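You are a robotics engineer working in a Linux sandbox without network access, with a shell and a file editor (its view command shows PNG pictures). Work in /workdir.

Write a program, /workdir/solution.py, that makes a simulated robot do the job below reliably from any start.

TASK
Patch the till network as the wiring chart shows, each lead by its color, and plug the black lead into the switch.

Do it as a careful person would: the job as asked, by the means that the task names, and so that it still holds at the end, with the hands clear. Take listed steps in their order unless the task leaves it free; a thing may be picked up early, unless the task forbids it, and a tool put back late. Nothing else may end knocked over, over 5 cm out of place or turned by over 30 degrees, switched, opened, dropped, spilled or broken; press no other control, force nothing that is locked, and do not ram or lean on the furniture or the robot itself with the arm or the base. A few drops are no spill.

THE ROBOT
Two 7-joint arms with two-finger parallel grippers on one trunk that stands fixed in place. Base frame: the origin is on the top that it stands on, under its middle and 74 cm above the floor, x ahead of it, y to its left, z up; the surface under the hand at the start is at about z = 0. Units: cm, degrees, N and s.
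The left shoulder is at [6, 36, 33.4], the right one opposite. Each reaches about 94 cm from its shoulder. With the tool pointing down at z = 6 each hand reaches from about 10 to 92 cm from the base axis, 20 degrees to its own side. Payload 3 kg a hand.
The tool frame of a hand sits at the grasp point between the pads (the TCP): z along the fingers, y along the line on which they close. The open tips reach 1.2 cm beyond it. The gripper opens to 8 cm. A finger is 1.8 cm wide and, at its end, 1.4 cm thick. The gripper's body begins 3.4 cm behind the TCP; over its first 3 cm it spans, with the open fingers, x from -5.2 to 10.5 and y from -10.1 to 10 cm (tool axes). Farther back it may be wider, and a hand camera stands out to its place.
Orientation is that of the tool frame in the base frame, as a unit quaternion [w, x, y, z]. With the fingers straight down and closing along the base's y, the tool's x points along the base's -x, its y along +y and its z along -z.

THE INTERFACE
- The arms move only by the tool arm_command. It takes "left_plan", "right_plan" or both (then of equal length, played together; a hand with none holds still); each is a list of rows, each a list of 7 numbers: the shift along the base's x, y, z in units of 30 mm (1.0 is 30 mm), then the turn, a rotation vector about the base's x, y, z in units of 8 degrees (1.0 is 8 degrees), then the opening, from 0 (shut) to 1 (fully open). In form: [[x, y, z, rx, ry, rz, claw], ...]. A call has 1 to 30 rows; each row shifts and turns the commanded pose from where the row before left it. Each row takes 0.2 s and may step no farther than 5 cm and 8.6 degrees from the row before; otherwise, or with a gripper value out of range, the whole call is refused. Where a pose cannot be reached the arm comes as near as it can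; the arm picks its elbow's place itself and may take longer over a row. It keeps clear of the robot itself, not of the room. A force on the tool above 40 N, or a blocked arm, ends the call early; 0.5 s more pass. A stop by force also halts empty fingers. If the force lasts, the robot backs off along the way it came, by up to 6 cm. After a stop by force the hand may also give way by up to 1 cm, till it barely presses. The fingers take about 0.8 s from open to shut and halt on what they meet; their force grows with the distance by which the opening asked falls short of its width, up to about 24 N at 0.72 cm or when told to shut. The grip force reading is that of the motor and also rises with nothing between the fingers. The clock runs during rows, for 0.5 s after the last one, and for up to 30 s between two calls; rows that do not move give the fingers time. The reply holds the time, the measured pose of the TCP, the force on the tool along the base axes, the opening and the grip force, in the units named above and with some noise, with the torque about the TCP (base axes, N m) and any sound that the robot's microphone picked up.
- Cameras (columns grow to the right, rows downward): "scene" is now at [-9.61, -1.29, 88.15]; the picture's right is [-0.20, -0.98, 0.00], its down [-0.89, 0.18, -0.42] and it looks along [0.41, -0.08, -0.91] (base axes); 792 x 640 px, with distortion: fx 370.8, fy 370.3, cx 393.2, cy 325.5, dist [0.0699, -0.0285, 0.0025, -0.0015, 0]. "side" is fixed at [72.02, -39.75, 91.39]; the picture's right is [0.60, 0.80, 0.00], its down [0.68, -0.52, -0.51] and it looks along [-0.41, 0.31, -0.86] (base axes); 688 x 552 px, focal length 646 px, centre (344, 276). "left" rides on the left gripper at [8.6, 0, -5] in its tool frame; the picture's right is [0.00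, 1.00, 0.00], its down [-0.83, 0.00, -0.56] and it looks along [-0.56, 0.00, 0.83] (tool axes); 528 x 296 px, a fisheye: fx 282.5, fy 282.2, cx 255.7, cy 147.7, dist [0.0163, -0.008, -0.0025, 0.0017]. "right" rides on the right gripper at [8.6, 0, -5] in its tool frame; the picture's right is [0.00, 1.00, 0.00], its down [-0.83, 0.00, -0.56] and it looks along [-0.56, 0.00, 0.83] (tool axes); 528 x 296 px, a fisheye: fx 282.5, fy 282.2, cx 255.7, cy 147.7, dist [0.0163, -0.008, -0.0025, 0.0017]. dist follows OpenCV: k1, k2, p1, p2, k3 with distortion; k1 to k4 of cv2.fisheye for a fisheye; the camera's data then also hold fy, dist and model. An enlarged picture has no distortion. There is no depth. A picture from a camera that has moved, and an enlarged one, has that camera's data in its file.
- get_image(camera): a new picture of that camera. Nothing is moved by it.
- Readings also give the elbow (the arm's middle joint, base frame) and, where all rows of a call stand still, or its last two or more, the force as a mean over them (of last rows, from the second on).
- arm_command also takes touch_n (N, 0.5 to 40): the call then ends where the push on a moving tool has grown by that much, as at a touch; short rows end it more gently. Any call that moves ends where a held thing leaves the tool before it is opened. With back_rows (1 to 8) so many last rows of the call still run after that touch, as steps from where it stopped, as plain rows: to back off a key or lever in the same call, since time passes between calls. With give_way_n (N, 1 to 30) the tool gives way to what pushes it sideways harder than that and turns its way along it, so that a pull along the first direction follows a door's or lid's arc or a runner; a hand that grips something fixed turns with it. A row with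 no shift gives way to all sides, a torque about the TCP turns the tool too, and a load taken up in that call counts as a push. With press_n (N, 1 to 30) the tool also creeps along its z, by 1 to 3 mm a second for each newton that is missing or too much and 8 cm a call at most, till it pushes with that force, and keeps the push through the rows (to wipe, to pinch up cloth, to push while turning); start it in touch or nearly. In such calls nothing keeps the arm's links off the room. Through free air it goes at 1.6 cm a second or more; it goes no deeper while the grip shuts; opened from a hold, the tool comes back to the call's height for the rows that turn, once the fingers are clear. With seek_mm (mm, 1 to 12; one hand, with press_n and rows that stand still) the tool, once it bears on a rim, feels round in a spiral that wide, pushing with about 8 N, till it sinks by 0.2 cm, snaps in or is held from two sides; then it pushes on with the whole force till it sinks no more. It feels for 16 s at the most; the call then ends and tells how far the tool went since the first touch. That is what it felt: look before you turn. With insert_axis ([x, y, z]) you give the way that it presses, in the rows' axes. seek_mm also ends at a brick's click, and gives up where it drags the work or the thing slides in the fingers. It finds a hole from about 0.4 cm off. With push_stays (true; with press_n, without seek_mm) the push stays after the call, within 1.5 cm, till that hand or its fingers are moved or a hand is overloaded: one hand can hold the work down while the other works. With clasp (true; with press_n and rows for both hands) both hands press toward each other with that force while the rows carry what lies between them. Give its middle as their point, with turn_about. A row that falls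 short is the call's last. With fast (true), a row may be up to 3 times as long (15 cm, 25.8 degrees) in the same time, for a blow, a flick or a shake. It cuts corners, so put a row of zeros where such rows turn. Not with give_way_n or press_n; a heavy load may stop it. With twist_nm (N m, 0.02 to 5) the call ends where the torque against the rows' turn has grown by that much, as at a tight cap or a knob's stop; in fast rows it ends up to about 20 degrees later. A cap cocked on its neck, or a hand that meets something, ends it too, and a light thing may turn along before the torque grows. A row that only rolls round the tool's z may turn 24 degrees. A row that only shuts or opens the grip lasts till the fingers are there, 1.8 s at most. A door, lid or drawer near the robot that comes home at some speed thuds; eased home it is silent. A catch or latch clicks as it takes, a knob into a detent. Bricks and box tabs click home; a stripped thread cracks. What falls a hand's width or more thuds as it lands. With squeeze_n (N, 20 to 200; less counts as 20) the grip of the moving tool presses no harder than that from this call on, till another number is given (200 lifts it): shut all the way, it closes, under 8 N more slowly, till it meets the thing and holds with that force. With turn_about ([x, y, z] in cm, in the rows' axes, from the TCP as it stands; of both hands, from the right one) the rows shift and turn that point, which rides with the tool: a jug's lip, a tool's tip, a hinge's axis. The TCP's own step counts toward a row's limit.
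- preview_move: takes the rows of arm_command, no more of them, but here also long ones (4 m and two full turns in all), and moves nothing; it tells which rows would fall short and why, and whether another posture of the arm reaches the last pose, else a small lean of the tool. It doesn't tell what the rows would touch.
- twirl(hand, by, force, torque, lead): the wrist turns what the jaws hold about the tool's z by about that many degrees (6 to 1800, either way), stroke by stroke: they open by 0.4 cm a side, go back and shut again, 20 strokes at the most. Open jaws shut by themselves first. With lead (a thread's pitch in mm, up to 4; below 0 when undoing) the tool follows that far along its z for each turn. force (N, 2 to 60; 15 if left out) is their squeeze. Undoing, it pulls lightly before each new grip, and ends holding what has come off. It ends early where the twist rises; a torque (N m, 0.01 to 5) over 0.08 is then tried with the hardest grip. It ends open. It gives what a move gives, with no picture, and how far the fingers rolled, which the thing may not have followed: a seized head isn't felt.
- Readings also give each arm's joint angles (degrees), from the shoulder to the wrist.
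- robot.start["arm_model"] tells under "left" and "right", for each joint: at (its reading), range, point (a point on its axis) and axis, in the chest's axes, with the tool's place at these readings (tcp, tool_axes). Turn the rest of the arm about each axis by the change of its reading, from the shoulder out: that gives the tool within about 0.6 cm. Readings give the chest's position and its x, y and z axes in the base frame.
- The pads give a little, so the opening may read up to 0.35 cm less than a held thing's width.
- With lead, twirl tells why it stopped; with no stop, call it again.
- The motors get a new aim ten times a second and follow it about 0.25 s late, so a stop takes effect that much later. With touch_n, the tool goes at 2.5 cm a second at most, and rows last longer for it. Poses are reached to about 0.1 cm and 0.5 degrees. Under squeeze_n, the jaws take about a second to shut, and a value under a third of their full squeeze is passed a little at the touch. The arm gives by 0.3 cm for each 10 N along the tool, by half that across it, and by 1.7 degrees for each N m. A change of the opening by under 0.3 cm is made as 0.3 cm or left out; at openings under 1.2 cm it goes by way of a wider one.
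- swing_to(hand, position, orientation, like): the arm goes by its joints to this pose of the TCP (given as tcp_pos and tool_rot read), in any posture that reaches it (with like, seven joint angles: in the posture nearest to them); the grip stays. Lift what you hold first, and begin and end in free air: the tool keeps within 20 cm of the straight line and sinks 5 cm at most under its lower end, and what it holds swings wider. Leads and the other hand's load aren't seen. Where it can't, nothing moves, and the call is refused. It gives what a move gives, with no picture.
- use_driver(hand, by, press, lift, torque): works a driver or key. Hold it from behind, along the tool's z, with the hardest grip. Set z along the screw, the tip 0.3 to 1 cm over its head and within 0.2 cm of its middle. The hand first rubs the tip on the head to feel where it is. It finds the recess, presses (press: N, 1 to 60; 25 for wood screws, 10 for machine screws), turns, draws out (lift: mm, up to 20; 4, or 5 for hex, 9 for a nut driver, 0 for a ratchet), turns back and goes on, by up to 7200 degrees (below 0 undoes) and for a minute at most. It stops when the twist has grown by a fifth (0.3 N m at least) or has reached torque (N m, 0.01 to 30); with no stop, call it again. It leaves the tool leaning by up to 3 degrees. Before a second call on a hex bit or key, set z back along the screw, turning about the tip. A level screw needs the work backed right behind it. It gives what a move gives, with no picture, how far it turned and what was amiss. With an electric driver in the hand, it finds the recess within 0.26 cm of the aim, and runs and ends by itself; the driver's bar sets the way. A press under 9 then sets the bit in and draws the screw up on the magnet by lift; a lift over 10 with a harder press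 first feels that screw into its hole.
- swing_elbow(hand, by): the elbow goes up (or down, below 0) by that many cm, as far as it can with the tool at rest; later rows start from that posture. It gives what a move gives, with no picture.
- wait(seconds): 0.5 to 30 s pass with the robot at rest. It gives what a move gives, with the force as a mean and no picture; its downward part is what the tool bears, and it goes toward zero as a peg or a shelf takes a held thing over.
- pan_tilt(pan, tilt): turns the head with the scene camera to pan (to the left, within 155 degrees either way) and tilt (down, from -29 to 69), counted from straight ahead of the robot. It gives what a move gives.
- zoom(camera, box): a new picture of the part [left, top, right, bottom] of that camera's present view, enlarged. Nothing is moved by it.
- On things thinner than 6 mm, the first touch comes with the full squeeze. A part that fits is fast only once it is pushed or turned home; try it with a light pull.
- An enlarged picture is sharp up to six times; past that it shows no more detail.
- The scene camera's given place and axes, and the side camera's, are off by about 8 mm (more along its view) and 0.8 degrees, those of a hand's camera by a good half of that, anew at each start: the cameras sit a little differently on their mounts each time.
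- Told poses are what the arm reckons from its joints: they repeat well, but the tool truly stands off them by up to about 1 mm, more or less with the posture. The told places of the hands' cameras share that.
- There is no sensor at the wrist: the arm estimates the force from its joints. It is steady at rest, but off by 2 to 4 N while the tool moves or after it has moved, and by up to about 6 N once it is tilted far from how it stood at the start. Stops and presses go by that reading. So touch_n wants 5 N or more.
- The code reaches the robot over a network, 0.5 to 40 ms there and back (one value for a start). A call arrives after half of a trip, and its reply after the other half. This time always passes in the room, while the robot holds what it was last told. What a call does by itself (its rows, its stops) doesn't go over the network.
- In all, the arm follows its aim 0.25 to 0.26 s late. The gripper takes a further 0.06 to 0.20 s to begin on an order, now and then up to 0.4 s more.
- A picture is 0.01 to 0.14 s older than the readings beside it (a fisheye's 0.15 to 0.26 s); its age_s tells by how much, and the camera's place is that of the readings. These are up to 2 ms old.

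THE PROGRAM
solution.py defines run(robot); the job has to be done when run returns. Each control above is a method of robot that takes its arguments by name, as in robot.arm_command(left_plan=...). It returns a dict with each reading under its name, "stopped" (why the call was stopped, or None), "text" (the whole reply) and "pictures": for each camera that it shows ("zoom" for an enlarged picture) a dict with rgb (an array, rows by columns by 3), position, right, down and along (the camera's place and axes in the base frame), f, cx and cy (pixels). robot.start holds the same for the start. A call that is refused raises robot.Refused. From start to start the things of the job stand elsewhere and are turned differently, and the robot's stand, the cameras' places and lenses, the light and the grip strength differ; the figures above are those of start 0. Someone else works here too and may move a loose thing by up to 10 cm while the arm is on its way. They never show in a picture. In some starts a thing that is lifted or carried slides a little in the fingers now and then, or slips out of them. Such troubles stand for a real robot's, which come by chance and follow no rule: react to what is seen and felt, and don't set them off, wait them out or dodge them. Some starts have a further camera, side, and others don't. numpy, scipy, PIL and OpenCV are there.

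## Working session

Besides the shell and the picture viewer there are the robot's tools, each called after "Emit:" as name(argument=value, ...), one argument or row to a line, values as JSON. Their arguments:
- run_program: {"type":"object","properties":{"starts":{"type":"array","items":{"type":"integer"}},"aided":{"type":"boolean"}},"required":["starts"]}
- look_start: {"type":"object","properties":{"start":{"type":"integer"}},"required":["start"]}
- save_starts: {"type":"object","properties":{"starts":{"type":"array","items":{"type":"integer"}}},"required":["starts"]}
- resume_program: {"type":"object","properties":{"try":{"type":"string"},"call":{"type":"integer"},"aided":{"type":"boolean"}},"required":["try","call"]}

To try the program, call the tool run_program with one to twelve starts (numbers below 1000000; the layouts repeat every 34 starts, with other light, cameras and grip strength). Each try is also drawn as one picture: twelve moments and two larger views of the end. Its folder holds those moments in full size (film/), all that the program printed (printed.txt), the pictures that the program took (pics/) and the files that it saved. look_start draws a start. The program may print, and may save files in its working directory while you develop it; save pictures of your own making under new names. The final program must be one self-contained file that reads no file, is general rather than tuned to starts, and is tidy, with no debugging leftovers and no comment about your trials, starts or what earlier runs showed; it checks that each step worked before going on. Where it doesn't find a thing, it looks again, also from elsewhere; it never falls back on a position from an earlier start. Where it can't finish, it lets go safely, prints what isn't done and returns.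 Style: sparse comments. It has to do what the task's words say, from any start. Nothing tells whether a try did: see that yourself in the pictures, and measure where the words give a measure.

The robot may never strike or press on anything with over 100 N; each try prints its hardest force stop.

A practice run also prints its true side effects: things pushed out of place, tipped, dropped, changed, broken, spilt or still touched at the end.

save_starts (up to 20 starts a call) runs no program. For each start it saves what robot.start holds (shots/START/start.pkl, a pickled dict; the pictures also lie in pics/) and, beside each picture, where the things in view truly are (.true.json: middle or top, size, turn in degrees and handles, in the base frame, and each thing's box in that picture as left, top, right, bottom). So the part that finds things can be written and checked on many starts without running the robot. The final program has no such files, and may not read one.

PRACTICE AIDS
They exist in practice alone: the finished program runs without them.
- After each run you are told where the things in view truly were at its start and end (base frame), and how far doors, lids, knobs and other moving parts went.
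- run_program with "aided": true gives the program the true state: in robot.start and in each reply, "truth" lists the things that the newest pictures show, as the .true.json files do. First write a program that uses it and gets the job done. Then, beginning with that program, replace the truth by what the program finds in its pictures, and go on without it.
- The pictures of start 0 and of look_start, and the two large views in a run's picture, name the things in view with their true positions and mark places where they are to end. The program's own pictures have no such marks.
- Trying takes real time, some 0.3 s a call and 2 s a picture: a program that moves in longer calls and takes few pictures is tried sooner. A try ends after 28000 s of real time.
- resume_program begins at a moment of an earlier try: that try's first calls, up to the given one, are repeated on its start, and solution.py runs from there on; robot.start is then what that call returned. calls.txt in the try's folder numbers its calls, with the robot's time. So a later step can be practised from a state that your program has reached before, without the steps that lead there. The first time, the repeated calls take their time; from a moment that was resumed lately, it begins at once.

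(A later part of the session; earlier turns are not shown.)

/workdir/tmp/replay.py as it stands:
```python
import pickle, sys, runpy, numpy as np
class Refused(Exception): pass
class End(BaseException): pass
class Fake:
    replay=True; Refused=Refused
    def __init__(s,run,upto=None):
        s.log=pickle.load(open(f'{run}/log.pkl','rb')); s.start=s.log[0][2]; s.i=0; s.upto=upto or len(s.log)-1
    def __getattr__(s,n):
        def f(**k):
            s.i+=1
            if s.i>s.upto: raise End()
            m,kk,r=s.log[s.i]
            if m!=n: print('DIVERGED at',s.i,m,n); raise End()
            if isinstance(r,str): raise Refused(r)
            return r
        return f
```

```bash
cd /workdir && cat src/p3_arm.py src/p4_setup.py
```

```text
# ---------------------------------------------------------------- arms

class Arm:
    """One arm with its camera, driven in the board's frame."""

    def __init__(self, job, name):
        self.job, self.name = job, name
        self.side = 1 if name == 'left' else -1
        self.shoulder = np.array(job.robot.start['chest position']) + [6.0, 36.0 * self.side, 0.0]
        self.mount = np.zeros(6)
        self.opening = min(8.0, float(self.reading('gripper_width')))
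        self.goal = self.measured(self.wound_yaw())

    def reading(self, key):
        return np.array(self.job.reply[f'{self.name}_{key}'], float)

    def measured(self, near_yaw):
        T = np.eye(4)
        T[:3, :3] = Rotation.from_quat(np.roll(self.reading('tool_rot'), -1)).as_matrix() @ FLIP
        T[:3, 3] = self.reading('tcp_pos')
        return coords(T, near_yaw)

    def to_base(self, v):
        board = self.job.board
        return np.concatenate([apply(frame(board), v[..., :3]), v[..., 3:] + [board[3], 0, 0]], -1)

    def to_board(self, v):
        board = self.job.board
        return np.concatenate([apply(inv(frame(board)), v[..., :3]), v[..., 3:] - [board[3], 0, 0]], -1)

    @property
    def aim(self):
        return self.to_board(self.goal)

    @property
    def at(self):
        return self.to_board(self.measured(self.goal[3]))

    @property
    def force(self):
        return self.reading('contact_force') @ frame(self.job.board)[:3, :3]

    def strain(self, v):
        """Below 1 where the arm can take the pose; the yaw counts with its winding."""
        v = self.to_base(v)
        up = frame(v)[..., :3, 2]
        flange = v[..., :3] + 20.7 * up - self.shoulder
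        radial = flange - np.sum(flange * up, -1, keepdims=True) * up
        stretch = norm(flange - 8.8 * radial / norm(radial, axis=-1, keepdims=True), axis=-1)
        twist = self.side * (v[..., 3] - bearing(flange)) + 45.0
        # The idle arm needs more room at the height of its shoulder, and when it is reached past.
        other = flange[..., :2] + [0.0, 2 * self.shoulder[1]]
        past = np.clip(1 - self.side * other[..., 1] / 8, 0, 1.5)
        room = 21 + past * np.interp(v[..., 2], [7, 13], [0.5, 3.7]) + np.interp(v[..., 2], [14, 17], [0, 5])
        return np.max([0.5 + (stretch / 70.5) ** 2 / 2, 26.7 / norm(flange, axis=-1),
                       np.abs(twist) / 152.0, room / norm(other, axis=-1)], 0)

    def effort(self, v):
        """The worst strain on the way down to the pose along the fingers."""
        return np.max([self.strain(backed(v, height)) for height in (0, 6, 12)], 0)

    def route(self, start, end, limit):
        """A path that bends and leans away from where the strain would pass the limit, short of the boxes."""
        line = np.linspace(start, end, 10)

        def bends(x):
            ahead, left, pitch, roll = np.pad(x.reshape(4, -1), ((0, 0), (1, 1)))
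            return pose(ahead, left, 0, 0, 3 * pitch, 3 * roll)

        def cost(x):
            path = line + bends(x)
            return np.r_[0.3 * x, np.diff(bends(x), axis=0).ravel() * np.tile([1, 1, 0, 0, 0.4, 0.4], len(line) - 1),
                         300 * np.clip(self.strain(path) - limit, 0, None),
                         10 * np.clip(path[:, 0] - np.maximum(line[:, 0], -4.5), 0, None)]

        return list(line + bends(least_squares(cost, np.zeros(4 * (len(line) - 2)), max_nfev=20).x))

    def way(self, start, end, onward):
        """A route from which the robot says that it can go on through the onward poses; None if there is none."""
        routes = (self.route(start, end, limit) for limit in (0.96, 0.9, 0.85))
        return next((route for route in routes if self.can(route + onward)), None)

    def rows(self, path, step):
        rows, last = [], self.goal
        for v in map(self.to_base, path):
            # Close to its own base the arm swings its elbow about, so it is given more time there.
            stride = min(step, 2.2) if norm(v[:2] - self.shoulder[:2]) < 42 else step
            count = int(max(1, np.ceil(norm(v[:3] - last[:3]) / stride), np.ceil(np.abs(v - last)[3:].sum() / 8.2)))
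            frames = [frame(last + (v - last) * k / count) for k in range(count + 1)]
            for a, b in zip(frames, frames[1:]):
                turn = Rotation.from_matrix(b[:3, :3] @ a[:3, :3].T).as_rotvec(degrees=True)
                rows.append(np.r_[(b - a)[:3, 3] / 3.0, turn / 8.0, self.opening / 8.0].tolist())
            last = v
        return rows

    def can(self, path):
        """Whether the robot says that it can follow the whole path from here."""
        rows = np.array(self.rows(path, 4.5))
        merged = []
        for group in np.array_split(rows, min(len(rows), 30)):
            turn = Rotation.identity()
            for row in group:
                turn = Rotation.from_rotvec(8.0 * row[3:6], degrees=True) * turn
            merged.append(np.r_[group[:, :3].sum(0), turn.as_rotvec(degrees=True) / 8.0, group[-1, 6]].tolist())
        try:
            return 'fall short' not in self.job.robot.preview_move(**{f'{self.name}_plan': merged})['text']
        except self.job.robot.Refused:
            return False

    def move(self, *path, opening=None, step=4.5, rest=0, **options):
        """Follows the path; returns why it was cut short, or None."""
        if opening is not None:
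            self.opening = opening
        rows = self.rows(path, step) if path else []
        rows += [[0.0] * 6 + [float(self.opening) / 8.0]] * max(rest, not path)
        for first in range(0, len(rows), 30):
            reply = self.job.robot.arm_command(**{f'{self.name}_plan': rows[first:first + 30]}, **options)
            self.job.reply = reply
            if reply['stopped'] or 'press_n' in options:
                self.goal = self.measured(self.wound_yaw())
                return reply['stopped']
        if path:
            self.goal = self.to_base(path[-1])
            miss = self.at - path[-1]
            if norm(miss[:3]) > 0.9 or norm(miss[3:]) > 5:
                self.goal = self.measured(self.wound_yaw())
                return 'out of reach'
        return None

    def wound_yaw(self):
        """The hand's yaw with its winding, roughly, from the wrist's last joint."""
        return bearing(self.reading('tcp_pos') - self.shoulder) + self.side * self.reading('joint angles')[6]

    def go(self, *path, **options):
        stopped = self.move(*path, **options)
        if stopped:
            raise Trouble(f'the {self.name} arm did not arrive ({stopped})')

    def swing(self, azimuth, radius, z, yaw):
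        """By the joints to an upright pose, with the elbow straight over the arm."""
        upper, fore, out, rise = 32.7, 39.3, radius - 8.8, z + 20.7 - self.shoulder[2]
        span = np.hypot(out, rise)
        elbow = 206.7 - np.degrees(np.arccos((upper ** 2 + fore ** 2 - span ** 2) / (2 * upper * fore)))
        lean = 75.4 - np.degrees(np.arctan2(rise, out) + np.arccos((upper ** 2 + span ** 2 - fore ** 2) / (2 * upper * span)))
        like = [-self.side * azimuth, lean, 0.0, elbow, 0.0, 180 - lean - elbow, self.side * (yaw - azimuth)]
        goal = pose(*(self.shoulder[:2] + radius * heading(azimuth)), z, yaw)
        orientation = np.roll(Rotation.from_matrix(frame(goal)[:3, :3] @ FLIP).as_quat(), 1)
        self.job.reply = self.job.robot.swing_to(hand=self.name, position=goal[:3].tolist(),
                                                 orientation=orientation.tolist(), like=[float(q) for q in like])
        self.goal = self.measured(self.wound_yaw()) if self.job.reply['stopped'] else goal
        if self.job.reply['stopped']:
            raise Trouble(f'the {self.name} arm was stopped on its way')

    def shaft(self, v):
        """The nearest upright pose above which the hand can go straight up, clear of both shoulders."""
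        spots = v * [1, 1, 1, 1, 0, 0] + pose(*combinations(*[np.arange(-20, 21, 2.0)] * 2))
        high = spots * [1, 1, 0, 1, 1, 1] + pose(z=TRAVEL_Z)
        reach = norm(self.to_base(spots)[:, :2] - self.shoulder[:2], axis=1)
        cost = (norm(spots[:, :2] - v[:2], axis=1) + 300 * np.clip(self.strain(high) - 0.96, 0, None)
                + 5 * np.clip(33 - reach, 0, None) + np.clip(spots[:, 0] - max(v[0], -2), 0, None))
        return spots[cost.argmin()]

    def rise(self):
        if self.goal[2] < TRAVEL_Z - 1:
            lifted = self.aim + pose(z=np.clip(9 - self.goal[2], 0, 6))
            spot = self.shaft(lifted)
            self.move(lifted, spot, np.r_[spot[:2], TRAVEL_Z, spot[3:]])

    def swing_round(self, goal):
        """Round the arm's own base to an upright pose in the base frame."""
        start, end = (np.array([bearing(v[:2] - self.shoulder[:2]), norm(v[:2] - self.shoulder[:2]), v[2], v[3]])
                      for v in (self.goal, goal))
        for share in np.linspace(0, 1, 2 + int(abs(end[0] - start[0]) / 75))[1:]:
            self.swing(*(start + share * (end - start)))

    def travel(self, target, opening):
        """Up, across and down to the target."""
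        self.rise()
        spot = self.shaft(target)
        self.swing_round(self.to_base(np.r_[spot[:2], TRAVEL_Z, spot[3:]]))
        path = [np.r_[spot[:2], target[2:]], target]
        if not self.can(path):
            raise Trouble(f'the {self.name} arm cannot get there')
        self.go(*path, opening=opening, rest=2)

    def park(self):
        azimuth = PARK_AZIMUTH * self.side
        spot = pose(*(self.shoulder[:2] + PARK_REACH * heading(azimuth)), PARK_Z, azimuth)
        if norm(self.goal - spot) > 0.5:
            self.rise()
            self.swing_round(spot)

    def picture(self, zoom):
        """A zoomed picture as the robot tells it, in the base frame."""
        row, width = zoom
        box = [256 - width / 2, row - 2, 256 + width / 2, row + 2]
        return View.of(self.job.robot.zoom(camera=self.name, box=box)['pictures']['zoom'])

    def look(self, zoom):
        view = self.picture(zoom)
        return view.placed(inv(frame(self.job.board)) @ view.T @ frame(self.mount))


# ---------------------------------------------------------------- the job

@dataclass
class Grasp:
    cost: float
    kind: str
    arm: Arm
    hand: np.ndarray
    opening: float
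    direct: bool
    plug: Plug
    port: int


class Job:
    def __init__(self, robot):
        self.robot, self.reply = robot, robot.start
        self.board = pose()
        self.ports = PORTS.copy()
        self.arms = [Arm(self, 'left'), Arm(self, 'right')]
        self.scene = None
        self.scene_fix = np.eye(4)
        self.wiring = None
        self.marks = None
        self.plugged, self.home = set(), set()
        self.history = []

    def park(self):
        for arm in self.arms:
            arm.park()

    def scene_zoom(self, corners):
        """The scene camera's zoom on the given points, in the board's frame."""
        pixels = self.scene.placed(self.scene_fix @ self.scene.T).project(corners)
        size = np.array(self.scene.rgb.shape[1::-1])
        box = np.r_[np.clip(pixels.min(0), 0, size - 20), np.clip(pixels.max(0), 20, size)]
        view = View.of(self.robot.zoom(camera='scene', box=box.round().tolist())['pictures']['zoom'])
        return view.placed(self.scene_fix @ view.T)

    def locate_board(self):
        for pan, tilt in ((0, 62), (35, 55), (-35, 55), (0, 45), (70, 55), (-70, 55)):
            self.reply = self.robot.pan_tilt(pan=pan, tilt=tilt)
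            self.scene = View.of(self.robot.get_image(camera='scene')['pictures']['scene'])
            board = find_board(self.scene, (30, 0), 75, 0.3)
            if board is None:
                continue
            self.scene_fix = inv(frame(board))
            view = self.scene_zoom(block([-5, 14], [-15, -52], [BOX_TOP]))
            shift = find_board(view, (4, SWITCH_MIDDLE), 20, 0.08)
            if shift is not None:
                self.board = coords(frame(board) @ frame(shift))
                self.scene_fix = inv(frame(self.board))
                return
        raise Trouble('the switch was not found')

    def read_wiring(self):
        for left, right in ((15, -50), (25, -20), (-5, -65)):
            self.wiring = read_chart(self.scene_zoom(block([22], [left, right], [8, 27])))
            if self.wiring:
                self.wiring['black'] = [POWER]
                return
        raise Trouble('the wiring chart could not be read')

    def calibrate(self):
        """Finds the ports and how each hand's camera sits, from several views of the ports."""
        def stations(y, swing):
            return [pose(-4, y, 13, 0, 8), pose(-5, y + swing / 8, 11, -swing, 8), pose(-5, y - swing / 8, 11, swing, 8)]

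        def plan(arm):
            middles = (-6.6, -30.7)
            y, swing = min(((y, swing) for y in middles for swing in (40, 30, 20)),
                           key=lambda o: max(0.93, arm.strain(np.array(stations(*o))).max()) - o[1] / 2000 + arm.side * o[0] / 1e4)
            other = pose(-4, sum(middles) - y, 13)
            return stations(y, swing) + [other if arm.strain(other) < 0.98 else pose(-3.2, y, 8, 0, 5)]

        views = []
        for arm, path in sorted(((arm, plan(arm)) for arm in self.arms), key=lambda item: item[1][0][1]):
            if not views:
                self.find_switch_from_above(arm)
            arm.travel(path[0], 8.0)
            for station in path:
                arm.move(station, rest=2)
                views.append((arm, arm.picture(NEAR)))
            self.adjust(views)
            arm.park()
        self.align_scene()

    def align_scene(self):
        """Corrects the scene camera's told place by where it shows the ports."""
        view = self.scene_zoom(block([-3, 3], [3, -46], [3.4]))
        found = [(port, find_port(view, port, 1.1, False)) for port in self.ports[:POWER]]
        seen = [(port, view.project(spot)) for port, spot in found if spot is not None]
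        if len(seen) >= 5:
            ports, pixels = map(np.array, zip(*seen))

            def fix(x):
                return frame(pose(0, -20, 3.4)) @ frame(x) @ frame(pose(0, 20, -3.4))

            def cost(x):
                error = (view.placed(fix(x) @ view.T).project(ports) - pixels).ravel() / view.scale(ports[0]) / 0.05
                return np.r_[error / (1 + error ** 2) ** 0.25, x / [0.5, 0.5, 1, 1, 1, 1]]

            x = least_squares(cost, np.zeros(6)).x
            DBG('scene fix', len(seen), x, np.abs(cost(x)[:-6]).max())
            self.scene_fix = fix(x) @ self.scene_fix

    def find_switch_from_above(self, arm):
        for x, y, z in ((2, SWITCH_MIDDLE, 30), (-5, SWITCH_MIDDLE + 5, 30), (-8, SWITCH_MIDDLE - 5, 25)):
            arm.travel(arm.shaft(pose(x, y, z)), 8.0)
            shift = find_board(arm.look(WIDE), (4, SWITCH_MIDDLE), 20, 0.08)
            if shift is not None:
                self.board = coords(frame(self.board) @ frame(shift))
                return
        raise Trouble('the hand camera does not see the switch')

    def adjust(self, views):
        """Fits the board's pose, the switch's place on it and the cameras' mounts to the ports seen."""
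        def unpack(x):
            ports = PORTS.copy()
            ports[SWITCH] += x[4:7]
            mounts = {arm: x[7 + 6 * n:13 + 6 * n] for n, arm in enumerate(self.arms)}
            return start + pose(*x[:4]), ports, mounts, x[19:].reshape(-1, 3)

        def placed(x):
            board, ports, mounts, slips = unpack(x)
            to_board = inv(frame(board))
            return ports, [view.placed(frame(pose(*slip)) @ to_board @ view.T @ frame(mounts[arm]))
                           for (arm, view), slip in zip(views, slips)]

        def misfit(x):
            ports, cameras = placed(x)
            return np.concatenate([(cameras[n].project(ports[k]) - pixel) / cameras[n].scale(ports[k])
                                   for n, k, pixel in seen])

        def cost(x):
            error = misfit(x) / 0.012
            return np.r_[error / (1 + (error / 3) ** 2) ** 0.25, x / spread]

        start = self.board.copy()
        spread = np.r_[2, 2, 0.05, 3, 0.04, 0.3, 0.03, [0.6] * 12, [0.05] * 3 * len(views)]
        x = np.r_[np.zeros(7), self.arms[0].mount, self.arms[1].mount, np.zeros(3 * len(views))]
        for search in (1.6, 1.1, 0.2):
            ports, cameras = placed(x)
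            seen = []
            for n, camera in enumerate(cameras):
                for k in np.flatnonzero(camera.shows(camera.project(ports), 20)):
                    found = find_port(camera, ports[k], search, k == POWER)
                    if found is not None:
                        seen.append((n, k, camera.project(found)))
            if not seen:
                raise Trouble('no port was seen')
            x = least_squares(cost, x, x_scale=spread).x
        good = norm(misfit(x).reshape(-1, 2), axis=1) < 0.06
        if len({n for (n, _, _), ok in zip(seen, good) if ok}) < len(views) - 1:
            raise Trouble('the views of the ports do not agree')
        self.board, self.ports, mounts, _ = unpack(x)
        for arm in self.arms:
            arm.mount = mounts[arm]
        DBG('adjust', len(seen), good.sum(), np.abs(misfit(x)).mean(), self.board, x[4:7], x[7:19], np.abs(x[19:]).max())
```

```bash
cd /workdir && cat src/p5_plan.py src/dbg.py
```

```text
    # ------------------------------------------------------------ planning

    def clear(self, hands, opening, margin=0.2):
        """Whether the hand in each of these poses keeps off the board's boxes and the robot's feet."""
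        points = apply(frame(hands), np.r_[HAND_POINTS, finger_points(opening)])
        x, y, z = np.moveaxis(points, -1, 0)
        hit = np.zeros(x.shape, bool)
        for x0, x1, y0, y1, top in SOLIDS:
            hit |= (x > x0 - margin) & (x < x1 + margin) & (y > y0 - margin) & (y < y1 + margin) & (z < top + 0.15)
        for foot, radius in ((pose(), 5.6), *((pose(*arm.shoulder), 10.4) for arm in self.arms)):
            middle = self.arms[0].to_board(foot)
            hit |= (x - middle[0]) ** 2 + (y - middle[1]) ** 2 < radius ** 2
        return ~hit.any(-1) & (z[..., :len(HAND_POINTS)].min(-1) > 1.7)

    @staticmethod
    def stand(spots, yaw, pitch, roll, opening, floor):
        """Hand poses whose fingers straddle the spots, with their lowest corner at the floor's height."""
        hands = pose(0, 0, 0, yaw, pitch, roll)
        T = frame(hands)
        hands[:, 2] = floor - apply(T, finger_points(opening))[..., 2].min(1)
        up = T[:, :3, 2]
        hands[:, :2] = spots[..., :2] + up[:, :2] * ((hands[:, 2] - spots[..., 2]) / up[:, 2])[:, None]
        return hands

    @staticmethod
    def winding(yaw, port):
        """The yaw from which turning to the port bends the cable the natural way, without a loop."""
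        middle = 0 if port == POWER else 90 if port in OUTLETS else -90
        return middle + wrap(yaw - middle)

    def serves(self, arm, port):
        return arm.strain(pose(*self.ports[port]) + pose([-3.8, -1.6], 0, [3, 0.6])).max() < 1

    def plug_grasps(self, plug, port, others):
        """Ways to take the plug by its sides."""
        spot = apply(frame(plug.pose), [GRIP_X, 0, 0]) + [0, 0, 0.25]
        lift = np.clip(spot[2] - 0.95, 0, 3)
        for opening in (3.0, 2.2):
            flip, pitch, roll, floor = combinations([0, 180], [0, 7, 14, -10, -20, -30], [0, 5, -5, 9, -9, 13, -13, 16, -16],
                                                    np.array([0.13, 0.4, 0.65, 0.85]) + lift)
            hands = self.stand(spot, self.winding(plug.pose[3], port) + flip, pitch, roll, opening, floor)
            bite = spot[2] + 0.45 - apply(frame(hands), [[0, -0.75, -1.2], [0, 0.75, -1.2]])[..., 2].max(1)
            level = pose(*spot, hands[:, 3])
            width = opening / 2 + 1.5
            free = covered(others, level[:1], 0.8) + np.where(floor > 0.6, covered(others[others[:, 2] > 0], level[:1], width),
                                                             covered(others, level[:1], width)) < 3
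            cost = 4 * np.clip(1.1 - bite, 0, 1) + np.abs(roll) / 8 + np.abs(pitch) / 10 + 0.7 * (opening < 3)
            yield 'plug', opening, hands, np.where(free & (bite > 0.46), cost, np.inf), (flip == 0) & (pitch > -15)

    def cable_grasps(self, plug, others):
        """Ways to pinch the cable, to move a plug that cannot be taken where it lies."""
        steps = np.arange(plug.hidden + 3, min(len(plug.cable) - 3, plug.hidden + 60), 2)
        if len(steps):
            spots = np.c_[plug.cable[steps], np.full(len(steps), 0.3)]
            yaws = bearing(plug.cable[steps - 2] - plug.cable[steps + 2])
            free = covered(others, pose(*spots.T, yaws), 2.6) < 3
            n, turn, pitch, roll = combinations(np.arange(len(steps)), [0, 15, -15, 180, 195, 165], [0, 12, -12, -25], [0, 5, -5])
            hands = self.stand(spots[n], yaws[n] + turn, pitch, roll, 2.0, 0.06)
            cost = (6 + np.abs(steps[n] - plug.hidden - 5) / 7 + (turn > 90) + 2 * (turn % 180 > 0)
                    + np.abs(pitch) / 8 + np.abs(roll) / 3)
            yield 'cable', 2.0, hands, np.where(free[n], cost, np.inf), False

    def drag_grasps(self, plug, others):
        """Ways to press on a plug that lies by the board and slide it out."""
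        if plug.pose[0] > -11:
            along, back, yaw, pitch = combinations([-1.25, -0.6, -1.9], [0, 0.35, 0.7], [0, 25, -25], [5, 10, 15])
            spots = apply(frame(plug.pose), np.c_[along, 0 * along, 0 * along]) + np.c_[-back, 0 * back, 0 * back + 0.7]
            hands = self.stand(spots, yaw, pitch, 0, 0.0, spots[:, 2] - 0.05)
            crowd = covered(others[others[:, 2] > 0], hands, 1.5)
            cost = 8 + np.abs(along + 1.25) + 2 * back + np.abs(yaw) / 25 + pitch / 10 + np.minimum(crowd / 10, 6)
            yield 'drag', 0.0, hands, cost, False

    def misgiving(self, arm, kind, hands):
        """Extra cost of hand poses that are like ones tried before."""
        cost = np.zeros(len(hands))
        for grasp, weight in self.history:
            if grasp.kind == kind:
                apart = norm(hands[:, :2] - grasp.hand[:2], axis=1) / 4 + np.abs(wrap(hands[:, 3] - grasp.hand[3])) / 90
                cost += weight * np.clip(1.3 - apart, 0, 1) * (1 if grasp.arm is arm else 0.4)
        return cost

    def grasps(self, plug, port, marks, like=None):
        """The ways found to get at the plug, cheapest first; with `like`, only those near that grasp."""
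        others, found = without(marks, plug), []
        ways = [*self.cable_grasps(plug, others)]
        if not plug.hidden:
            ways += [*self.plug_grasps(plug, port, others), *self.drag_grasps(plug, others)]
        for kind, opening, hands, cost, forward in ways:
            if like and like.kind != kind:
                continue
            cost = np.where(self.clear(hands, opening), cost, np.inf)
            for arm, turn in product([like.arm] if like else self.arms, (0, 360, -360)):
                wound = hands + pose(yaw=turn)
                direct = forward & np.full(len(hands), turn == 0 and self.serves(arm, port))
                effort = arm.effort(wound)
                total = cost + 4 * (kind == 'plug') * ~direct + np.where(effort < 1, 20 * np.clip(effort - 0.9, 0, 1), np.inf)
                if like:
                    apart = norm(wound[:, :2] - like.hand[:2], axis=1) * (kind == 'cable')
                    total += np.where((np.abs(wound[:, 3] - like.hand[3]) < 100) & (apart < 5), apart / 2, np.inf)
                else:
                    total += self.misgiving(arm, kind, wound)
                found += [Grasp(total[n], kind, arm, wound[n], opening, direct[n], plug, port)
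                          for n in np.argsort(total)[:6] if np.isfinite(total[n])]
        return sorted(found, key=lambda grasp: grasp.cost)

    def anchor(self, plug, port):
        """The lead's other end, and how much lead there is from it to the plug; no limit if that end is loose."""
        if plug.colour == 'black':
            return SUPPLY_EXIT[:2] - [3, 0], BLACK_LENGTH - 7
        for other in set(self.wiring[plug.colour]) & self.plugged - {port}:
            return self.ports[other][:2] - [7, 0], PATCH_LENGTH - 10
        far = plug.cable[-1] - plug.pose[:2]
        return plug.pose[:2] + far * PATCH_LENGTH / norm(far), np.inf

    def destinations(self, grasp):
        """Hand poses, best first, that lay the held lead down so that its plug is easy to take."""
        plug, port, arm = grasp.plug, grasp.port, grasp.arm
        others = without(self.marks, plug)[::2]
        xs, ys, turns = np.arange(-29, -3, 2.0), np.arange(-58, 21, 2.0), np.arange(-120, 121, 15.0)
        x, y, turn = combinations(xs, ys, turns)
        places = pose(x, y, 0, plug.pose[3] + turn)
        takes = pose(*(places[:, :2] + GRIP_X * heading(places[:, 3])).T, 1.35, self.winding(places[:, 3], port))
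        easy = self.clear(takes, 3.0)
        easy &= np.any([(a.effort(takes) < 0.96) & (self.misgiving(a, 'plug', takes) < 2.5) & self.serves(a, port)
                        for a in self.arms], 0)
        easy[easy] = covered(others[others[:, 2] > 0], takes[easy], 3.0) < 2
        ease = easy.astype(float)
        ease[easy] -= 0.4 * (covered(others, takes[easy], 3.0) > 1)
        room = ndi.uniform_filter(ease.reshape(len(xs), len(ys), -1), 3, mode='nearest').ravel()

        anchor, limit = self.anchor(plug, port)
        before, after = plug.pose[:2] - anchor, places[:, :2] - anchor
        distance, lever = norm(after - before, axis=1), grasp.hand[:2] - plug.pose[:2]
        hands = pose(*(places[:, :2] + apply(frame(pose(yaw=turn)), [np.r_[lever, 0]])[:, 0, :2]).T,
                     grasp.hand[2], grasp.hand[3] + turn, *grasp.hand[4:])
        trunk = np.minimum(*(norm(arm.to_base(v)[:, :2], axis=1) for v in (places, hands)))
        cost = (8 * (1 - ease) + 10 * (1 - room) + 0.15 * distance + 10 * (distance + np.abs(turn) / 10 < 3)
                + 0.15 * np.clip(norm(before) - norm(after, axis=1), 0, None)
                + 0.04 * np.abs(turn - wrap(bearing(after) - bearing(before)))
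                + 0.06 * np.clip(np.abs(takes[:, 3]) - 100, 0, None) + 0.6 * np.clip(21 - trunk, 0, None)
                + 0.5 * np.clip(np.abs(y + 20) - 34, 0, None) + 0.2 * np.clip(np.abs(x + 12) - 4, 0, None))
        # A plug far from the fingers follows only a pull.
        cost += max(norm(lever) - 7, 0) * (np.abs(turn) / 100 + 0.03 * (distance - (after - before) @ lever / norm(lever)))

        beyond = -TAIL + 0.5 * norm(plug.cable - grasp.hand[:2], axis=1).argmin()
        usable = norm(hands[:, :2] - anchor, axis=1) <= max(limit - beyond, norm(grasp.hand[:2] - anchor))
        usable &= (arm.effort(hands) < 1) & self.clear(hands, 3.0)
        order = np.flatnonzero(usable)[np.argsort(cost[usable])][:200]
        order = order[np.argsort(cost[order] + 3 * (covered(others, hands[order], 2.6) > 1))]
        DBG('destinations', [(places[n][[0, 1, 3]], round(cost[n], 1), easy[n], round(room[n], 2)) for n in order[:2]])
        return hands[order[[n for n in (0, 1, 3, 7, 15, 31) if n < len(order)]]]

    def choose(self, ends):
        """The next grasp: a lead that is half done comes first, then the one nearest the board."""
        def urgency(colour):
            nearest = max(plug.pose[0] for plug, _ in ends if plug.colour == colour)
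            return not self.plugged & set(self.wiring[colour]), -nearest

        order = sorted({plug.colour for plug, _ in ends}, key=urgency)
        options = []
        for plug, port in ends:
            for grasp in self.grasps(plug, port, self.marks)[:1]:
                anchor, limit = self.anchor(plug, port)
                shove = PATCH_LENGTH - 8 - norm(self.ports[port][:2] + [-8, 0] - anchor) if np.isinf(limit) else 0
                setbacks = sum(weight for tried, weight in self.history if tried.port == port)
                options.append((grasp.cost + 12 * order.index(plug.colour) + 0.2 * max(shove, 0) + setbacks / 2
                                + 3 * (port in SWITCH) + 6 * bool(plug.hidden), grasp))
                DBG('   option', round(options[-1][0], 1), plug.colour, port, plug.pose[[0, 1, 3]], grasp.kind, grasp.arm.name, grasp.hand, grasp.opening, grasp.direct)
        return min(options, key=lambda option: option[0])[1] if options else None


import pickle as _pickle, time as _time
np.set_printoptions(precision=2, suppress=True, linewidth=200)
class _Proxy:
    def __init__(s, r): s._r = r; s.start = r.start; s.Refused = r.Refused; s.log = [('start', {}, r.start)]; s.t = 0
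    def __getattr__(s, n):
        def f(**k):
            try: r = getattr(s._r, n)(**k)
            except s.Refused as e:
                s.log.append((n, k, str(e))); print('   REFUSED', n, e); raise
            s.log.append((n, k, r)); s.t = r.get('time_s', s.t)
            if r.get('stopped') or 'heard' in r.get('text', ''): print('   #', len(s.log) - 1, str(r.get('stopped'))[:110].split('; the comm')[0], [l for l in r['text'].split('\n') if 'heard' in l])
            return r
        return f
_P = [None]
def DBG(*a): print(f'[{len(_P[0].log)-1} {_P[0].t:.0f}s]' if _P[0] else '', *[np.round(x, 3) if isinstance(x, (float, np.floating)) else x for x in a])
def TRUTH(job, colour=None, near=None):
    for n, k, r in _P[0].log[::-1]:
        if isinstance(r, dict) and r.get('truth'):
            t = r['truth']; t = t['things'] if isinstance(t, dict) else t
            out = []
            for x in t:
                if 'plug' in x['name'] and (colour is None or x['name'].startswith(colour)):
                    yaw = x['yaw'] + 90; c = np.array(x['centre'], float); c[:2] += (0.7 if 'black' in x['name'] else 0.6) * heading(yaw)
                    out.append((x['name'].split()[0], np.r_[apply(inv(frame(job.board)), c), wrap(yaw - job.board[3]), x['tilt'] - 90]))
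            if near is not None and out: v = coords(near); p = min((p for _, p in out), key=lambda p: norm(p[:3] - v[:3])); return f'err {wrap(v[:5] - p)}'
            return out
    return []
_run = run
def run(robot):
    p = _P[0] = _Proxy(robot); t = _time.time(); c = _time.process_time()
    try: _run(p)
    finally:
        if getattr(robot, 'replay', False) is not True: _pickle.dump(p.log, open('log.pkl', 'wb'))
        print('real', round(_time.time() - t), 'cpu', round(_time.process_time() - c), 'calls', len(p.log))
```

```bash
cd /workdir && cat src/p6_act.py
```

```text
    # ------------------------------------------------------------ looking

    def survey(self, view, colours, known):
        """Adds the loose plugs that the picture shows to the known ones. Gives each with the port it belongs in."""
        bench = Bench(view, (-42, 4), (-72, 26), 0.15, self.plugged_colours())
        self.marks = np.r_[self.marks, bench.marks] if known else bench.marks
        return [end for colour in colours
                for end in self.loose_ends(view, bench, colour, [plug for plug, _ in known if plug.colour == colour])]

    def loose_ends(self, view, bench, colour, known):
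        empty = [port for port in self.wiring[colour] if port not in self.plugged]
        seated = [self.ports[port] for port in self.wiring[colour] if port in self.plugged]
        plugs = [plug for plug in known if not plug.hidden]
        plugs += [plug for plug in bench.plugs[colour]
                  if all(norm(plug.pose[:2] - view.behind(port, 0.6)) > 1.5 for port in seated)
                  and all(norm(plug.pose[:2] - other.pose[:2]) > 3 for other in plugs)
                  and (colour != 'black' or len(plug.cable) > 24)]
        plugs = (plugs + [plug for plug in known if plug.hidden])[:len(empty)]
        if len(plugs) == len(empty) - 1:
            exits = [*(port + [TAIL, 0, 0] for port in seated), SUPPLY_EXIT]
            cable = plugs[0].cable if plugs else bench.trace(colour, view.behind(exits[0], 0.6), 180)
            if len(cable) > 14:
                plugs.append(bench.hidden_end(colour, cable))
        plugs.sort(key=lambda plug: -plug.pose[1])
        if len(plugs) < len(empty) and plugs and plugs[0].pose[1] < plugs[0].cable[-1][1]:
            empty = empty[1:]
        return list(zip(plugs, empty))

    def plugged_colours(self):
        return {colour for colour, ports in self.wiring.items() if self.plugged & set(ports)}

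    def next_grasp(self, colours):
        """Chooses from the scene camera's picture, and looks with the hands where that shows too little."""
        self.park()
        ends = self.survey(self.scene_zoom(block([-34, 8], [20, -66], [0])), colours, [])
        grasp, lookouts = self.choose(ends), self.lookouts()
        while lookouts:
            wanted = self.plugged_colours() & set(colours) | {grasp.plug.colour} if grasp else colours
            missing = {port for colour in wanted for port in self.wiring[colour]} - self.plugged
            missing -= {port for plug, port in ends if not plug.hidden}
            if not missing:
                break
            guesses = [plug.pose[:2] for plug, port in ends if port in missing] or [self.ports[min(missing)][:2]]
            arm, station = lookouts.pop(np.argmin([norm(spot[:2] - guesses[0]) for _, spot in lookouts]))
            if grasp and len(lookouts) < 2:
                break
            try:
                arm.travel(arm.shaft(station), 8.0)
                ends = self.survey(arm.look(WIDE).above_fingers(), colours, ends)
            except (Trouble, self.robot.Refused) as trouble:
                print(trouble)
            arm.park()
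            grasp = self.choose(ends)
        return grasp

    def lookouts(self):
        """Poses from which each hand's camera sees the bench before its own shoulder, and the middle."""
        return [(arm, spot) for arm in self.arms for spot in (
            arm.to_board(pose(*(arm.shoulder[:2] + [30, 5 * arm.side]), TRAVEL_Z, -170 * arm.side)),
            pose(-8, -21 + 14 * arm.side, TRAVEL_Z))]

    def look_again(self, grasp, zoom):
        """Plans the grasp afresh from the hand's own picture; None if it shows no such way."""
        arm, plug = grasp.arm, grasp.plug
        view = arm.look(zoom)
        x, y = grasp.hand[:2]
        bench = Bench(view.above_fingers(), (x - 11, x + 11), (y - 11, y + 11), 0.1, self.plugged_colours())
        if grasp.kind == 'cable':
            cable = bench.centred(plug.colour, plug.cable)
            if cable is None:
                raise Trouble(f'the {plug.colour} cable is no longer there')
            plug = Plug(plug.colour, plug.pose + pose(*(cable[0] - plug.cable[0])), cable, plug.hidden)
        else:
            near = [p for p in bench.plugs[plug.colour] if norm(p.pose[:2] - plug.pose[:2]) < 7]
            if not near:
                raise Trouble(f'the {plug.colour} plug is no longer there')
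            seen = min(near, key=lambda p: norm(p.pose[:2] - plug.pose[:2]))
            place, match = fit_plug(view, plug.colour, seen.pose, [1, 1, 0.08, 15, 3, 4])
            DBG('   fit', seen.pose, place, match, TRUTH(self, plug.colour, frame(place)))
            cable = plug.cable if norm(place[:2] - plug.pose[:2]) < 2 else seen.cable
            plug = Plug(plug.colour, place if match > 0.4 else seen.pose, np.r_[seen.cable, cable[len(seen.cable):]])
        for option in self.grasps(plug, grasp.port, bench.marks, grasp)[:6]:
            if arm.can([backed(option.hand, 6), option.hand]):
                DBG('   plan', option.kind, option.hand, option.opening, option.cost)
                return option
        return None

    def held_pose(self, arm, colour, guess):
        """The pose of the plug in the hand's frame."""
        view = arm.look(HELD)
        held, match = fit_held(view.placed(inv(frame(arm.at)) @ view.T), colour, guess)
        DBG('   held', held, match, arm.reading('gripper_width'), coords(frame(arm.at) @ frame(held)), TRUTH(self, colour, frame(arm.at) @ frame(held)))
        if match < 0.35:
            raise Trouble(f'the {colour} plug is not seen in the hand')
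        return held

    # ------------------------------------------------------------ handling

    def take(self, grasp):
        """Brings the fingers down round the lead, looking twice on the way. Gives the grasp as made."""
        arm = grasp.arm
        arm.travel(backed(grasp.hand, 12), grasp.opening)
        colour, grasp = grasp.plug.colour, self.look_again(grasp, DOWN) or grasp
        arm.go(backed(grasp.hand, 6), opening=grasp.opening, rest=2)
        grasp = self.look_again(grasp, CLOSE)
        if grasp is None:
            raise Trouble(f'the {colour} lead cannot be taken that way')
        arm.go(backed(grasp.hand, 3), opening=grasp.opening, step=2)
        aim = grasp.hand + np.r_[(arm.aim - arm.at)[:3], 0, 0, 0]
        for _ in range(2):
            if not arm.move(aim, step=0.5, touch_n=12) or arm.force[2] > 6:
                break
        miss = arm.at - grasp.hand
        DBG('   down', miss, arm.force)
        if miss[2] > 0.3 or norm(miss[:2]) > 0.5:
            raise Trouble(f'the fingers did not get down to the {colour} lead')
        return grasp

    def handle(self, grasp):
        grasp = self.take(grasp)
        arm, colour = grasp.arm, grasp.plug.colour
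        if grasp.kind == 'drag':
            return self.drag(grasp)
        arm.move(opening=0.0)
        width = float(arm.reading('gripper_width'))
        DBG('   width', width)
        if not (1.2 < width < 1.75 if grasp.kind == 'plug' else 0.12 < width < 0.75):
            arm.move(opening=grasp.opening)
            raise Trouble(f'the fingers did not close on the {colour} {grasp.kind} alone')
        held = coords(inv(frame(arm.at)) @ frame(grasp.plug.pose))
        raised = backed(arm.aim, 2)
        arm.go(raised, np.r_[raised[:2], max(CARRY_Z, raised[2]), raised[3:]], step=1, rest=2)
        if grasp.direct:
            return self.insert(grasp, self.held_pose(arm, colour, held))
        self.lay_down(grasp)

    def drag(self, grasp):
        distance = np.clip(grasp.plug.pose[0] + 6.5, 5, 7)
        grasp.arm.move(grasp.arm.aim, grasp.arm.aim - pose(distance), step=0.4, press_n=7)

    def lay_down(self, grasp):
        arm = grasp.arm
        for hand in self.destinations(grasp):
            route = arm.way(arm.aim, np.r_[hand[:2], CARRY_Z, hand[3:]], [hand])
            if route:
                arm.go(*route, step=1.5, touch_n=SNAG)
                break
        else:
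            hand = grasp.hand
        arm.move(hand + pose(z=2), hand + pose(z=0.05), step=0.5, touch_n=12)
        arm.move(opening=grasp.opening + 0.4)

    def let_go(self, arm):
        """Sets down whatever the hand still holds, away from the boxes, and lifts the hand clear."""
        if arm.opening == 0 and arm.reading('gripper_width') > 0.12:
            here = arm.aim
            away = pose(min(here[0], -12), here[1], max(here[2], 3), here[3])
            arm.move(np.r_[away[0], here[1:]], away, step=1.5)
            arm.move(away * [1, 1, 0, 1, 1, 1] + pose(z=1.6), step=0.5, touch_n=10)
        if arm.opening == 0 and arm.reading('gripper_width') > 0.12:
            arm.move(opening=3.0)

    # ------------------------------------------------------------ plugging

    def hand_for(self, held, colour, port, gap, pitch, z=0.0):
        """The hand's pose that points the held plug at the port, its tip that far before the face."""
        nose = BLACK_NOSE if colour == 'black' else PATCH_NOSE
        tip = frame(pose(*self.ports[port]) + pose(-gap, 0, z, 0, pitch))
        return coords(tip @ frame(pose(-nose)) @ inv(frame(held)))

    def entry_pitch(self, arm, held, colour, port):
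        """The least slant at which the hand can push the plug home as it holds it; None if there is none."""
        if held[2] - held[0] * np.sin(np.radians(held[4])) < -1.65 or not 0.9 < held[0] < 2.8 or abs(held[5]) > 17:
            return None
        depth = BLACK_NOSE if colour == 'black' else PATCH_NOSE
        for pitch in (0, 3, -3, 6, -6, 9):
            hands = np.array([self.hand_for(held, colour, port, gap, pitch) for gap in (-depth, 0.8)])
            if self.clear(hands[:1], 1.5, 0.05)[0] and arm.strain(hands).max() < 1.03:
                return pitch
        return None

    def carry(self, grasp, held):
        """Brings the plug before its port, if possible nose up as its hanging cable would have it."""
        arm, colour, port = grasp.arm, grasp.plug.colour, grasp.port
        pitch = self.entry_pitch(arm, held, colour, port)
        if pitch is None:
            return None
        # The black plug shows only against the wood, so it stops farther from the switch.
        far, tilt = 6.5 if colour == 'black' else 3.5, min(CARRY_PITCH, 20 + held[4])
        for gap, tilt in ((far, tilt), (far, pitch), (2.0, pitch), (1.0, pitch)):
            before = self.hand_for(held, colour, port, gap, tilt)
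            onward = [self.hand_for(held, colour, port, x, pitch) for x in (gap, -1.3)]
            tipped = np.r_[arm.aim[:4], before[4:]]
            if arm.strain(tipped) > max(0.96, arm.strain(arm.aim)):
                tipped = arm.aim
            route = arm.way(tipped, np.r_[before[:2], CARRY_Z, before[3:]], onward)
            if route:
                arm.go(*route, step=2, touch_n=SNAG)
                return gap
        return None

    def insert(self, grasp, held):
        arm, colour, port = grasp.arm, grasp.plug.colour, grasp.port
        gap = self.carry(grasp, held)
        if gap is None:
            return self.lay_down(grasp)
        above = arm.aim
        for rise in (0, -0.35, 0.35):
            arm.go(self.hand_for(held, colour, port, gap, self.entry_pitch(arm, held, colour, port)), step=1, rest=2)
            held = self.held_pose(arm, colour, held)
            pitch = self.entry_pitch(arm, held, colour, port)
            if pitch is None:
                arm.go(above, step=1)
                return self.lay_down(grasp)
            ready = self.hand_for(held, colour, port, 0.5, pitch, rise)
            arm.go(ready - pose(0.4), step=0.5, rest=1)
            arm.go(arm.aim + (ready - arm.at), step=0.25, rest=1)
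            snapped = self.push(arm, press_n=27, seek_mm=3)
            depth = (arm.at - ready)[0] - 0.5
            DBG('   depth', depth, 'pitch', pitch, snapped, arm.at - ready, arm.force, TRUTH(self, colour, frame(arm.at) @ frame(held)))
            if not snapped and depth > 0.55:
                snapped = self.push_firmly(arm)
                depth = (arm.at - ready)[0] - 0.5
            if snapped or depth > 0.75:
                self.plugged.add(port)
                if snapped:
                    self.home.add(port)
                arm.move(opening=2.6)
                return None
            # Where the tip met the face tells how far the plug stands out of the fingers.
            held[0] -= min(depth, 0.3)
            arm.go(arm.aim - pose(1.3), step=0.5)
        raise Trouble(f'the {colour} plug does not go into {PORT_NAMES[port]}')

    def push(self, arm, **options):
        """Pushes the held plug towards its port; tells whether it was heard to snap in."""
        arm.move(rest=8, insert_axis=frame(self.board)[:3, 0].tolist(), **options)
        DBG('   push', options, [l for l in self.reply['text'].split('\n') if 'went' in l], arm.at, arm.force)
        return any('heard' in line and ('snap' in line or 'click' in line) for line in self.reply['text'].splitlines())

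    def push_firmly(self, arm):
        return any([self.push(arm, press_n=force) for force in (30, 30, 2)])

    def check(self, colour, port):
        """Looks at a port that should hold its plug, and pushes the plug again unless it is known to be home."""
        seat = pose(*self.ports[port])
        hover = seat + pose(-1.5, 0, 6)
        arm, idle = sorted(self.arms, key=lambda a: max(0.93, a.strain(seat - pose(4))) + a.goal[2] / 2000)
        idle.park()
        if abs(arm.aim[2] - hover[2]) < 0.5 and arm.can([hover]):
            arm.go(hover, rest=2)
        else:
            arm.travel(hover, 2.6)
        view = arm.look(CLOSE)
        place, match = fit_plug(view, colour, seat, [1, 0.2, 0.03, 3, 4, 3], [pose(), pose(-0.6), pose(-1.1)])
        DBG('   in port', colour, port, place - seat, match, TRUTH(self, colour, frame(place)))
        if match < 0.35:
            if port not in self.home or find_port(view, seat[:3], 0.2, port == POWER) is not None:
                self.plugged.discard(port)
                self.home.discard(port)
        elif port not in self.home or place[0] < seat[0] - 0.35:
            grip = pose(place[0] + GRIP_X, place[1], place[2] + 0.6)
            arm.go(backed(grip, 3))
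            if arm.move(grip, step=0.5, touch_n=12) and arm.at[2] > grip[2] + 0.3:
                raise Trouble(f'the fingers did not get round the plug in {PORT_NAMES[port]}')
            arm.move(opening=0.0)
            start = arm.at[0]
            if self.push_firmly(arm) or place[0] + arm.at[0] - start > seat[0] - 0.25:
                self.home.add(port)
            arm.move(opening=2.6)

    # ------------------------------------------------------------ the whole job

    def prepare(self):
        for arm in self.arms:
            arm.move(np.r_[arm.aim[:2], max(arm.aim[2], PARK_Z), arm.aim[3:]])
        self.park()
        self.locate_board()
        self.read_wiring()
        self.calibrate()

    def ends(self, colours):
        return sorted(((colour, port) for colour in colours for port in self.wiring[colour]), key=lambda end: end[1])

    def unfinished(self, colours):
        return [colour for colour in colours if not self.home >= set(self.wiring[colour])]

    def attempt(self, action, *arguments):
        try:
            action(*arguments)
            return True
        except (Trouble, self.robot.Refused) as trouble:
            print(f'{trouble}; looking again')
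        for arm in self.arms:
            self.let_go(arm)
        return False

    def advance(self, colours):
        """Plugs in one plug, or moves a lead so that this becomes possible."""
        grasp = self.next_grasp(colours)
        if grasp is None:
            raise Trouble(f'no way is seen to take a lead ({", ".join(colours)})')
        DBG('DO', grasp.plug.colour, grasp.port, grasp.kind, grasp.arm.name, grasp.hand, grasp.direct)
        went_well = self.attempt(self.handle, grasp)
        self.history = [(tried, 0.9 * weight) for tried, weight in self.history]
        if grasp.port not in self.plugged:
            self.history.append((grasp, 2.0 if went_well and not grasp.direct else 5.0))

    def work(self):
        for colours, rounds in ((PATCH_COLOURS, 45), (COLOURS, 15)):
            for _ in range(rounds):
                self.attempt(self.advance, self.unfinished(colours))
                for colour, port in self.ends(colours):
                    for _ in range(3):
                        if port in self.plugged - self.home:
                            self.attempt(self.check, colour, port)
                if not self.unfinished(colours):
                    for colour, port in self.ends(colours):
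                        self.attempt(self.check, colour, port)
                DBG('plugged', self.plugged, 'home', self.home)
                if not self.unfinished(colours):
                    break


def run(robot):
    job = Job(robot)
    if job.attempt(job.prepare) or job.attempt(job.prepare):
        job.attempt(job.work)
    job.attempt(job.park)
    if job.wiring is None:
        print('Not done: no lead is plugged in')
        return
    undone = [f'{colour} in {PORT_NAMES[port]}' for colour, port in job.ends(COLOURS) if port not in job.home]
    print('Not done: ' + ', '.join(undone) if undone else 'All leads are plugged in as the chart shows.')
```

```bash
cd /workdir && cat tmp/sum.sh; cat tmp/show.py tmp/calls.py; ls runs | tail -15; cat tmp/rr.py tmp/rp.py
```

```text
#!/bin/bash
# condensed log
grep -vE '^\[[0-9]+ [0-9]+s\] +(option|fit|plan|down|held|in port|push|adjust|scene fix|plugged)|it sank and|did not arrive' runs/$1/printed.txt | sed -E 's/np\.float64|np\.|array//g; s/ +/ /g; s/; looking again//; s/stopped in row//; s/\(the readings.*//; s/\] \[[-0-9. ]*\] err.*/]/' | cut -c1-${2:-150}
import sys,pickle; sys.path.insert(0,'tmp'); sys.path.insert(0,'.')
from util import *
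import solution as S
run=sys.argv[1]; L=pickle.load(open(f'runs/{run}/log.pkl','rb')); ims=[]
cols=int(sys.argv[2])
for a in sys.argv[3:]:
    i,_,c=a.partition(':'); r=L[int(i)][2]; im=list(r['pictures'].values())[0]['rgb'].copy()
    if c:
        m=(S.tint(im,c)>0).astype(np.uint8); cv2.drawContours(im,cv2.findContours(m,cv2.RETR_LIST,cv2.CHAIN_APPROX_NONE)[0],-1,(255,0,255),1)
    cv2.putText(im,i,(5,25),0,0.9,(255,255,255),2); ims.append(im)
save('tmp/a.png',*ims,cols=cols,w=1560//cols)
import sys,pickle,numpy as np
L=pickle.load(open(f'runs/{sys.argv[1]}/log.pkl','rb'))
for rng in sys.argv[2:]:
    a,_,b=rng.partition('-')
    for i in range(int(a),int(b or a)+1):
        n,k,r=L[i]
        if isinstance(r,str): print(i,n,'REFUSED',r); continue
        if n=='preview_move': print(i,n,len(list(k.values())[0]),r['text'].replace('\n',' | ')[:520]); continue
        if n=='zoom': print(i,n,k['camera']); continue
        h=k.get('hand') or ('left' if 'left_plan' in k else 'right')
        print(i,n,h,{x:y for x,y in k.items() if 'plan' not in x and x not in('hand','position','orientation','like','insert_axis')},r.get(h+'_tcp_pos'),r.get(h+'_contact_force'),np.round(r.get(h+'_joint angles',[])).astype(int).tolist(),str(r.get('stopped'))[:150])
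    print()
016_start1
016_start11
016_start27
017_start10
017_start17
017_start18
017_start2
017_start24
017_start27
017_start29
017_start3
017_start4
017_start7
017_start8
017_start9
import sys; sys.path.insert(0,'tmp'); sys.path.insert(0,'.')
from replay import *
import solution as S
r=Fake('runs/'+sys.argv[1],int(sys.argv[2]) if len(sys.argv)>2 else None)
try: S.run(r)
except End: pass
"""replay run up to call N; draws the last Bench"""
import sys; sys.path.insert(0,'tmp'); sys.path.insert(0,'.')
from replay import *
import solution as S
from solution import *
from util import *
import io, contextlib
run=sys.argv[1]; calls=list(map(int,sys.argv[2:])); ims=[]
r=Fake('runs/'+run,max(calls)+3)
B0=S.Bench.__init__; G0=S.Job.grasps
def binit(s,view,xs,ys,cell,pl): B0(s,view,xs,ys,cell,pl); s.im=view.sample(grid(np.arange(*xs,cell),np.arange(*ys,cell),[.6])[:,:,0])[0]; S.LAST=s
def grasps(job,plug,port,marks):
    g=G0(job,plug,port,marks)
    if r.i in calls:
        B=S.LAST; k=4 if B.cell<.12 else 2; im=cv2.resize(B.im,None,fx=k,fy=k); px=lambda p:(((np.array(p)[...,:2]-B.corner)/B.cell+.5)*k)[...,::-1].astype(np.int32)
        for m in without(marks,plug): cv2.circle(im,tuple(px(m)),1,(255,0,255) if m[2] else (0,0,255),-1)
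        cv2.polylines(im,[px(plug.cable)],False,(255,255,255),1); cv2.arrowedLine(im,tuple(px(plug.pose)),tuple(px(plug.pose[:2]+1.3*heading(plug.pose[3]))),(0,0,0),2)
        for x in g[:1]:
            cv2.polylines(im,[px(apply(frame(x.hand),[[-.9,y,-1.2] for y in (-x.opening/2-1.4,x.opening/2+1.4)]+[[.9,y,-1.2] for y in (x.opening/2+1.4,-x.opening/2-1.4)]))],True,(0,255,255),1)
        im=im[::-1,::-1].copy(); cv2.putText(im,f'{r.i} {plug.colour} {port}',(5,25),0,.9,(255,255,255),2); ims.append(im)
        print(r.i,plug.colour,port,[(round(x.cost,1),x.kind,x.arm.name,x.hand.round(1).tolist()) for x in g[:3]],file=sys.stderr)
    return g
S.Bench.__init__=binit; S.Job.grasps=grasps
try:
    with contextlib.redirect_stdout(io.StringIO()) as out: S.run(r)
except End: pass
print(out.getvalue()[-300:])
save('tmp/a.png',*ims,cols=min(3,len(ims)),w=1560//min(3,len(ims)))
```

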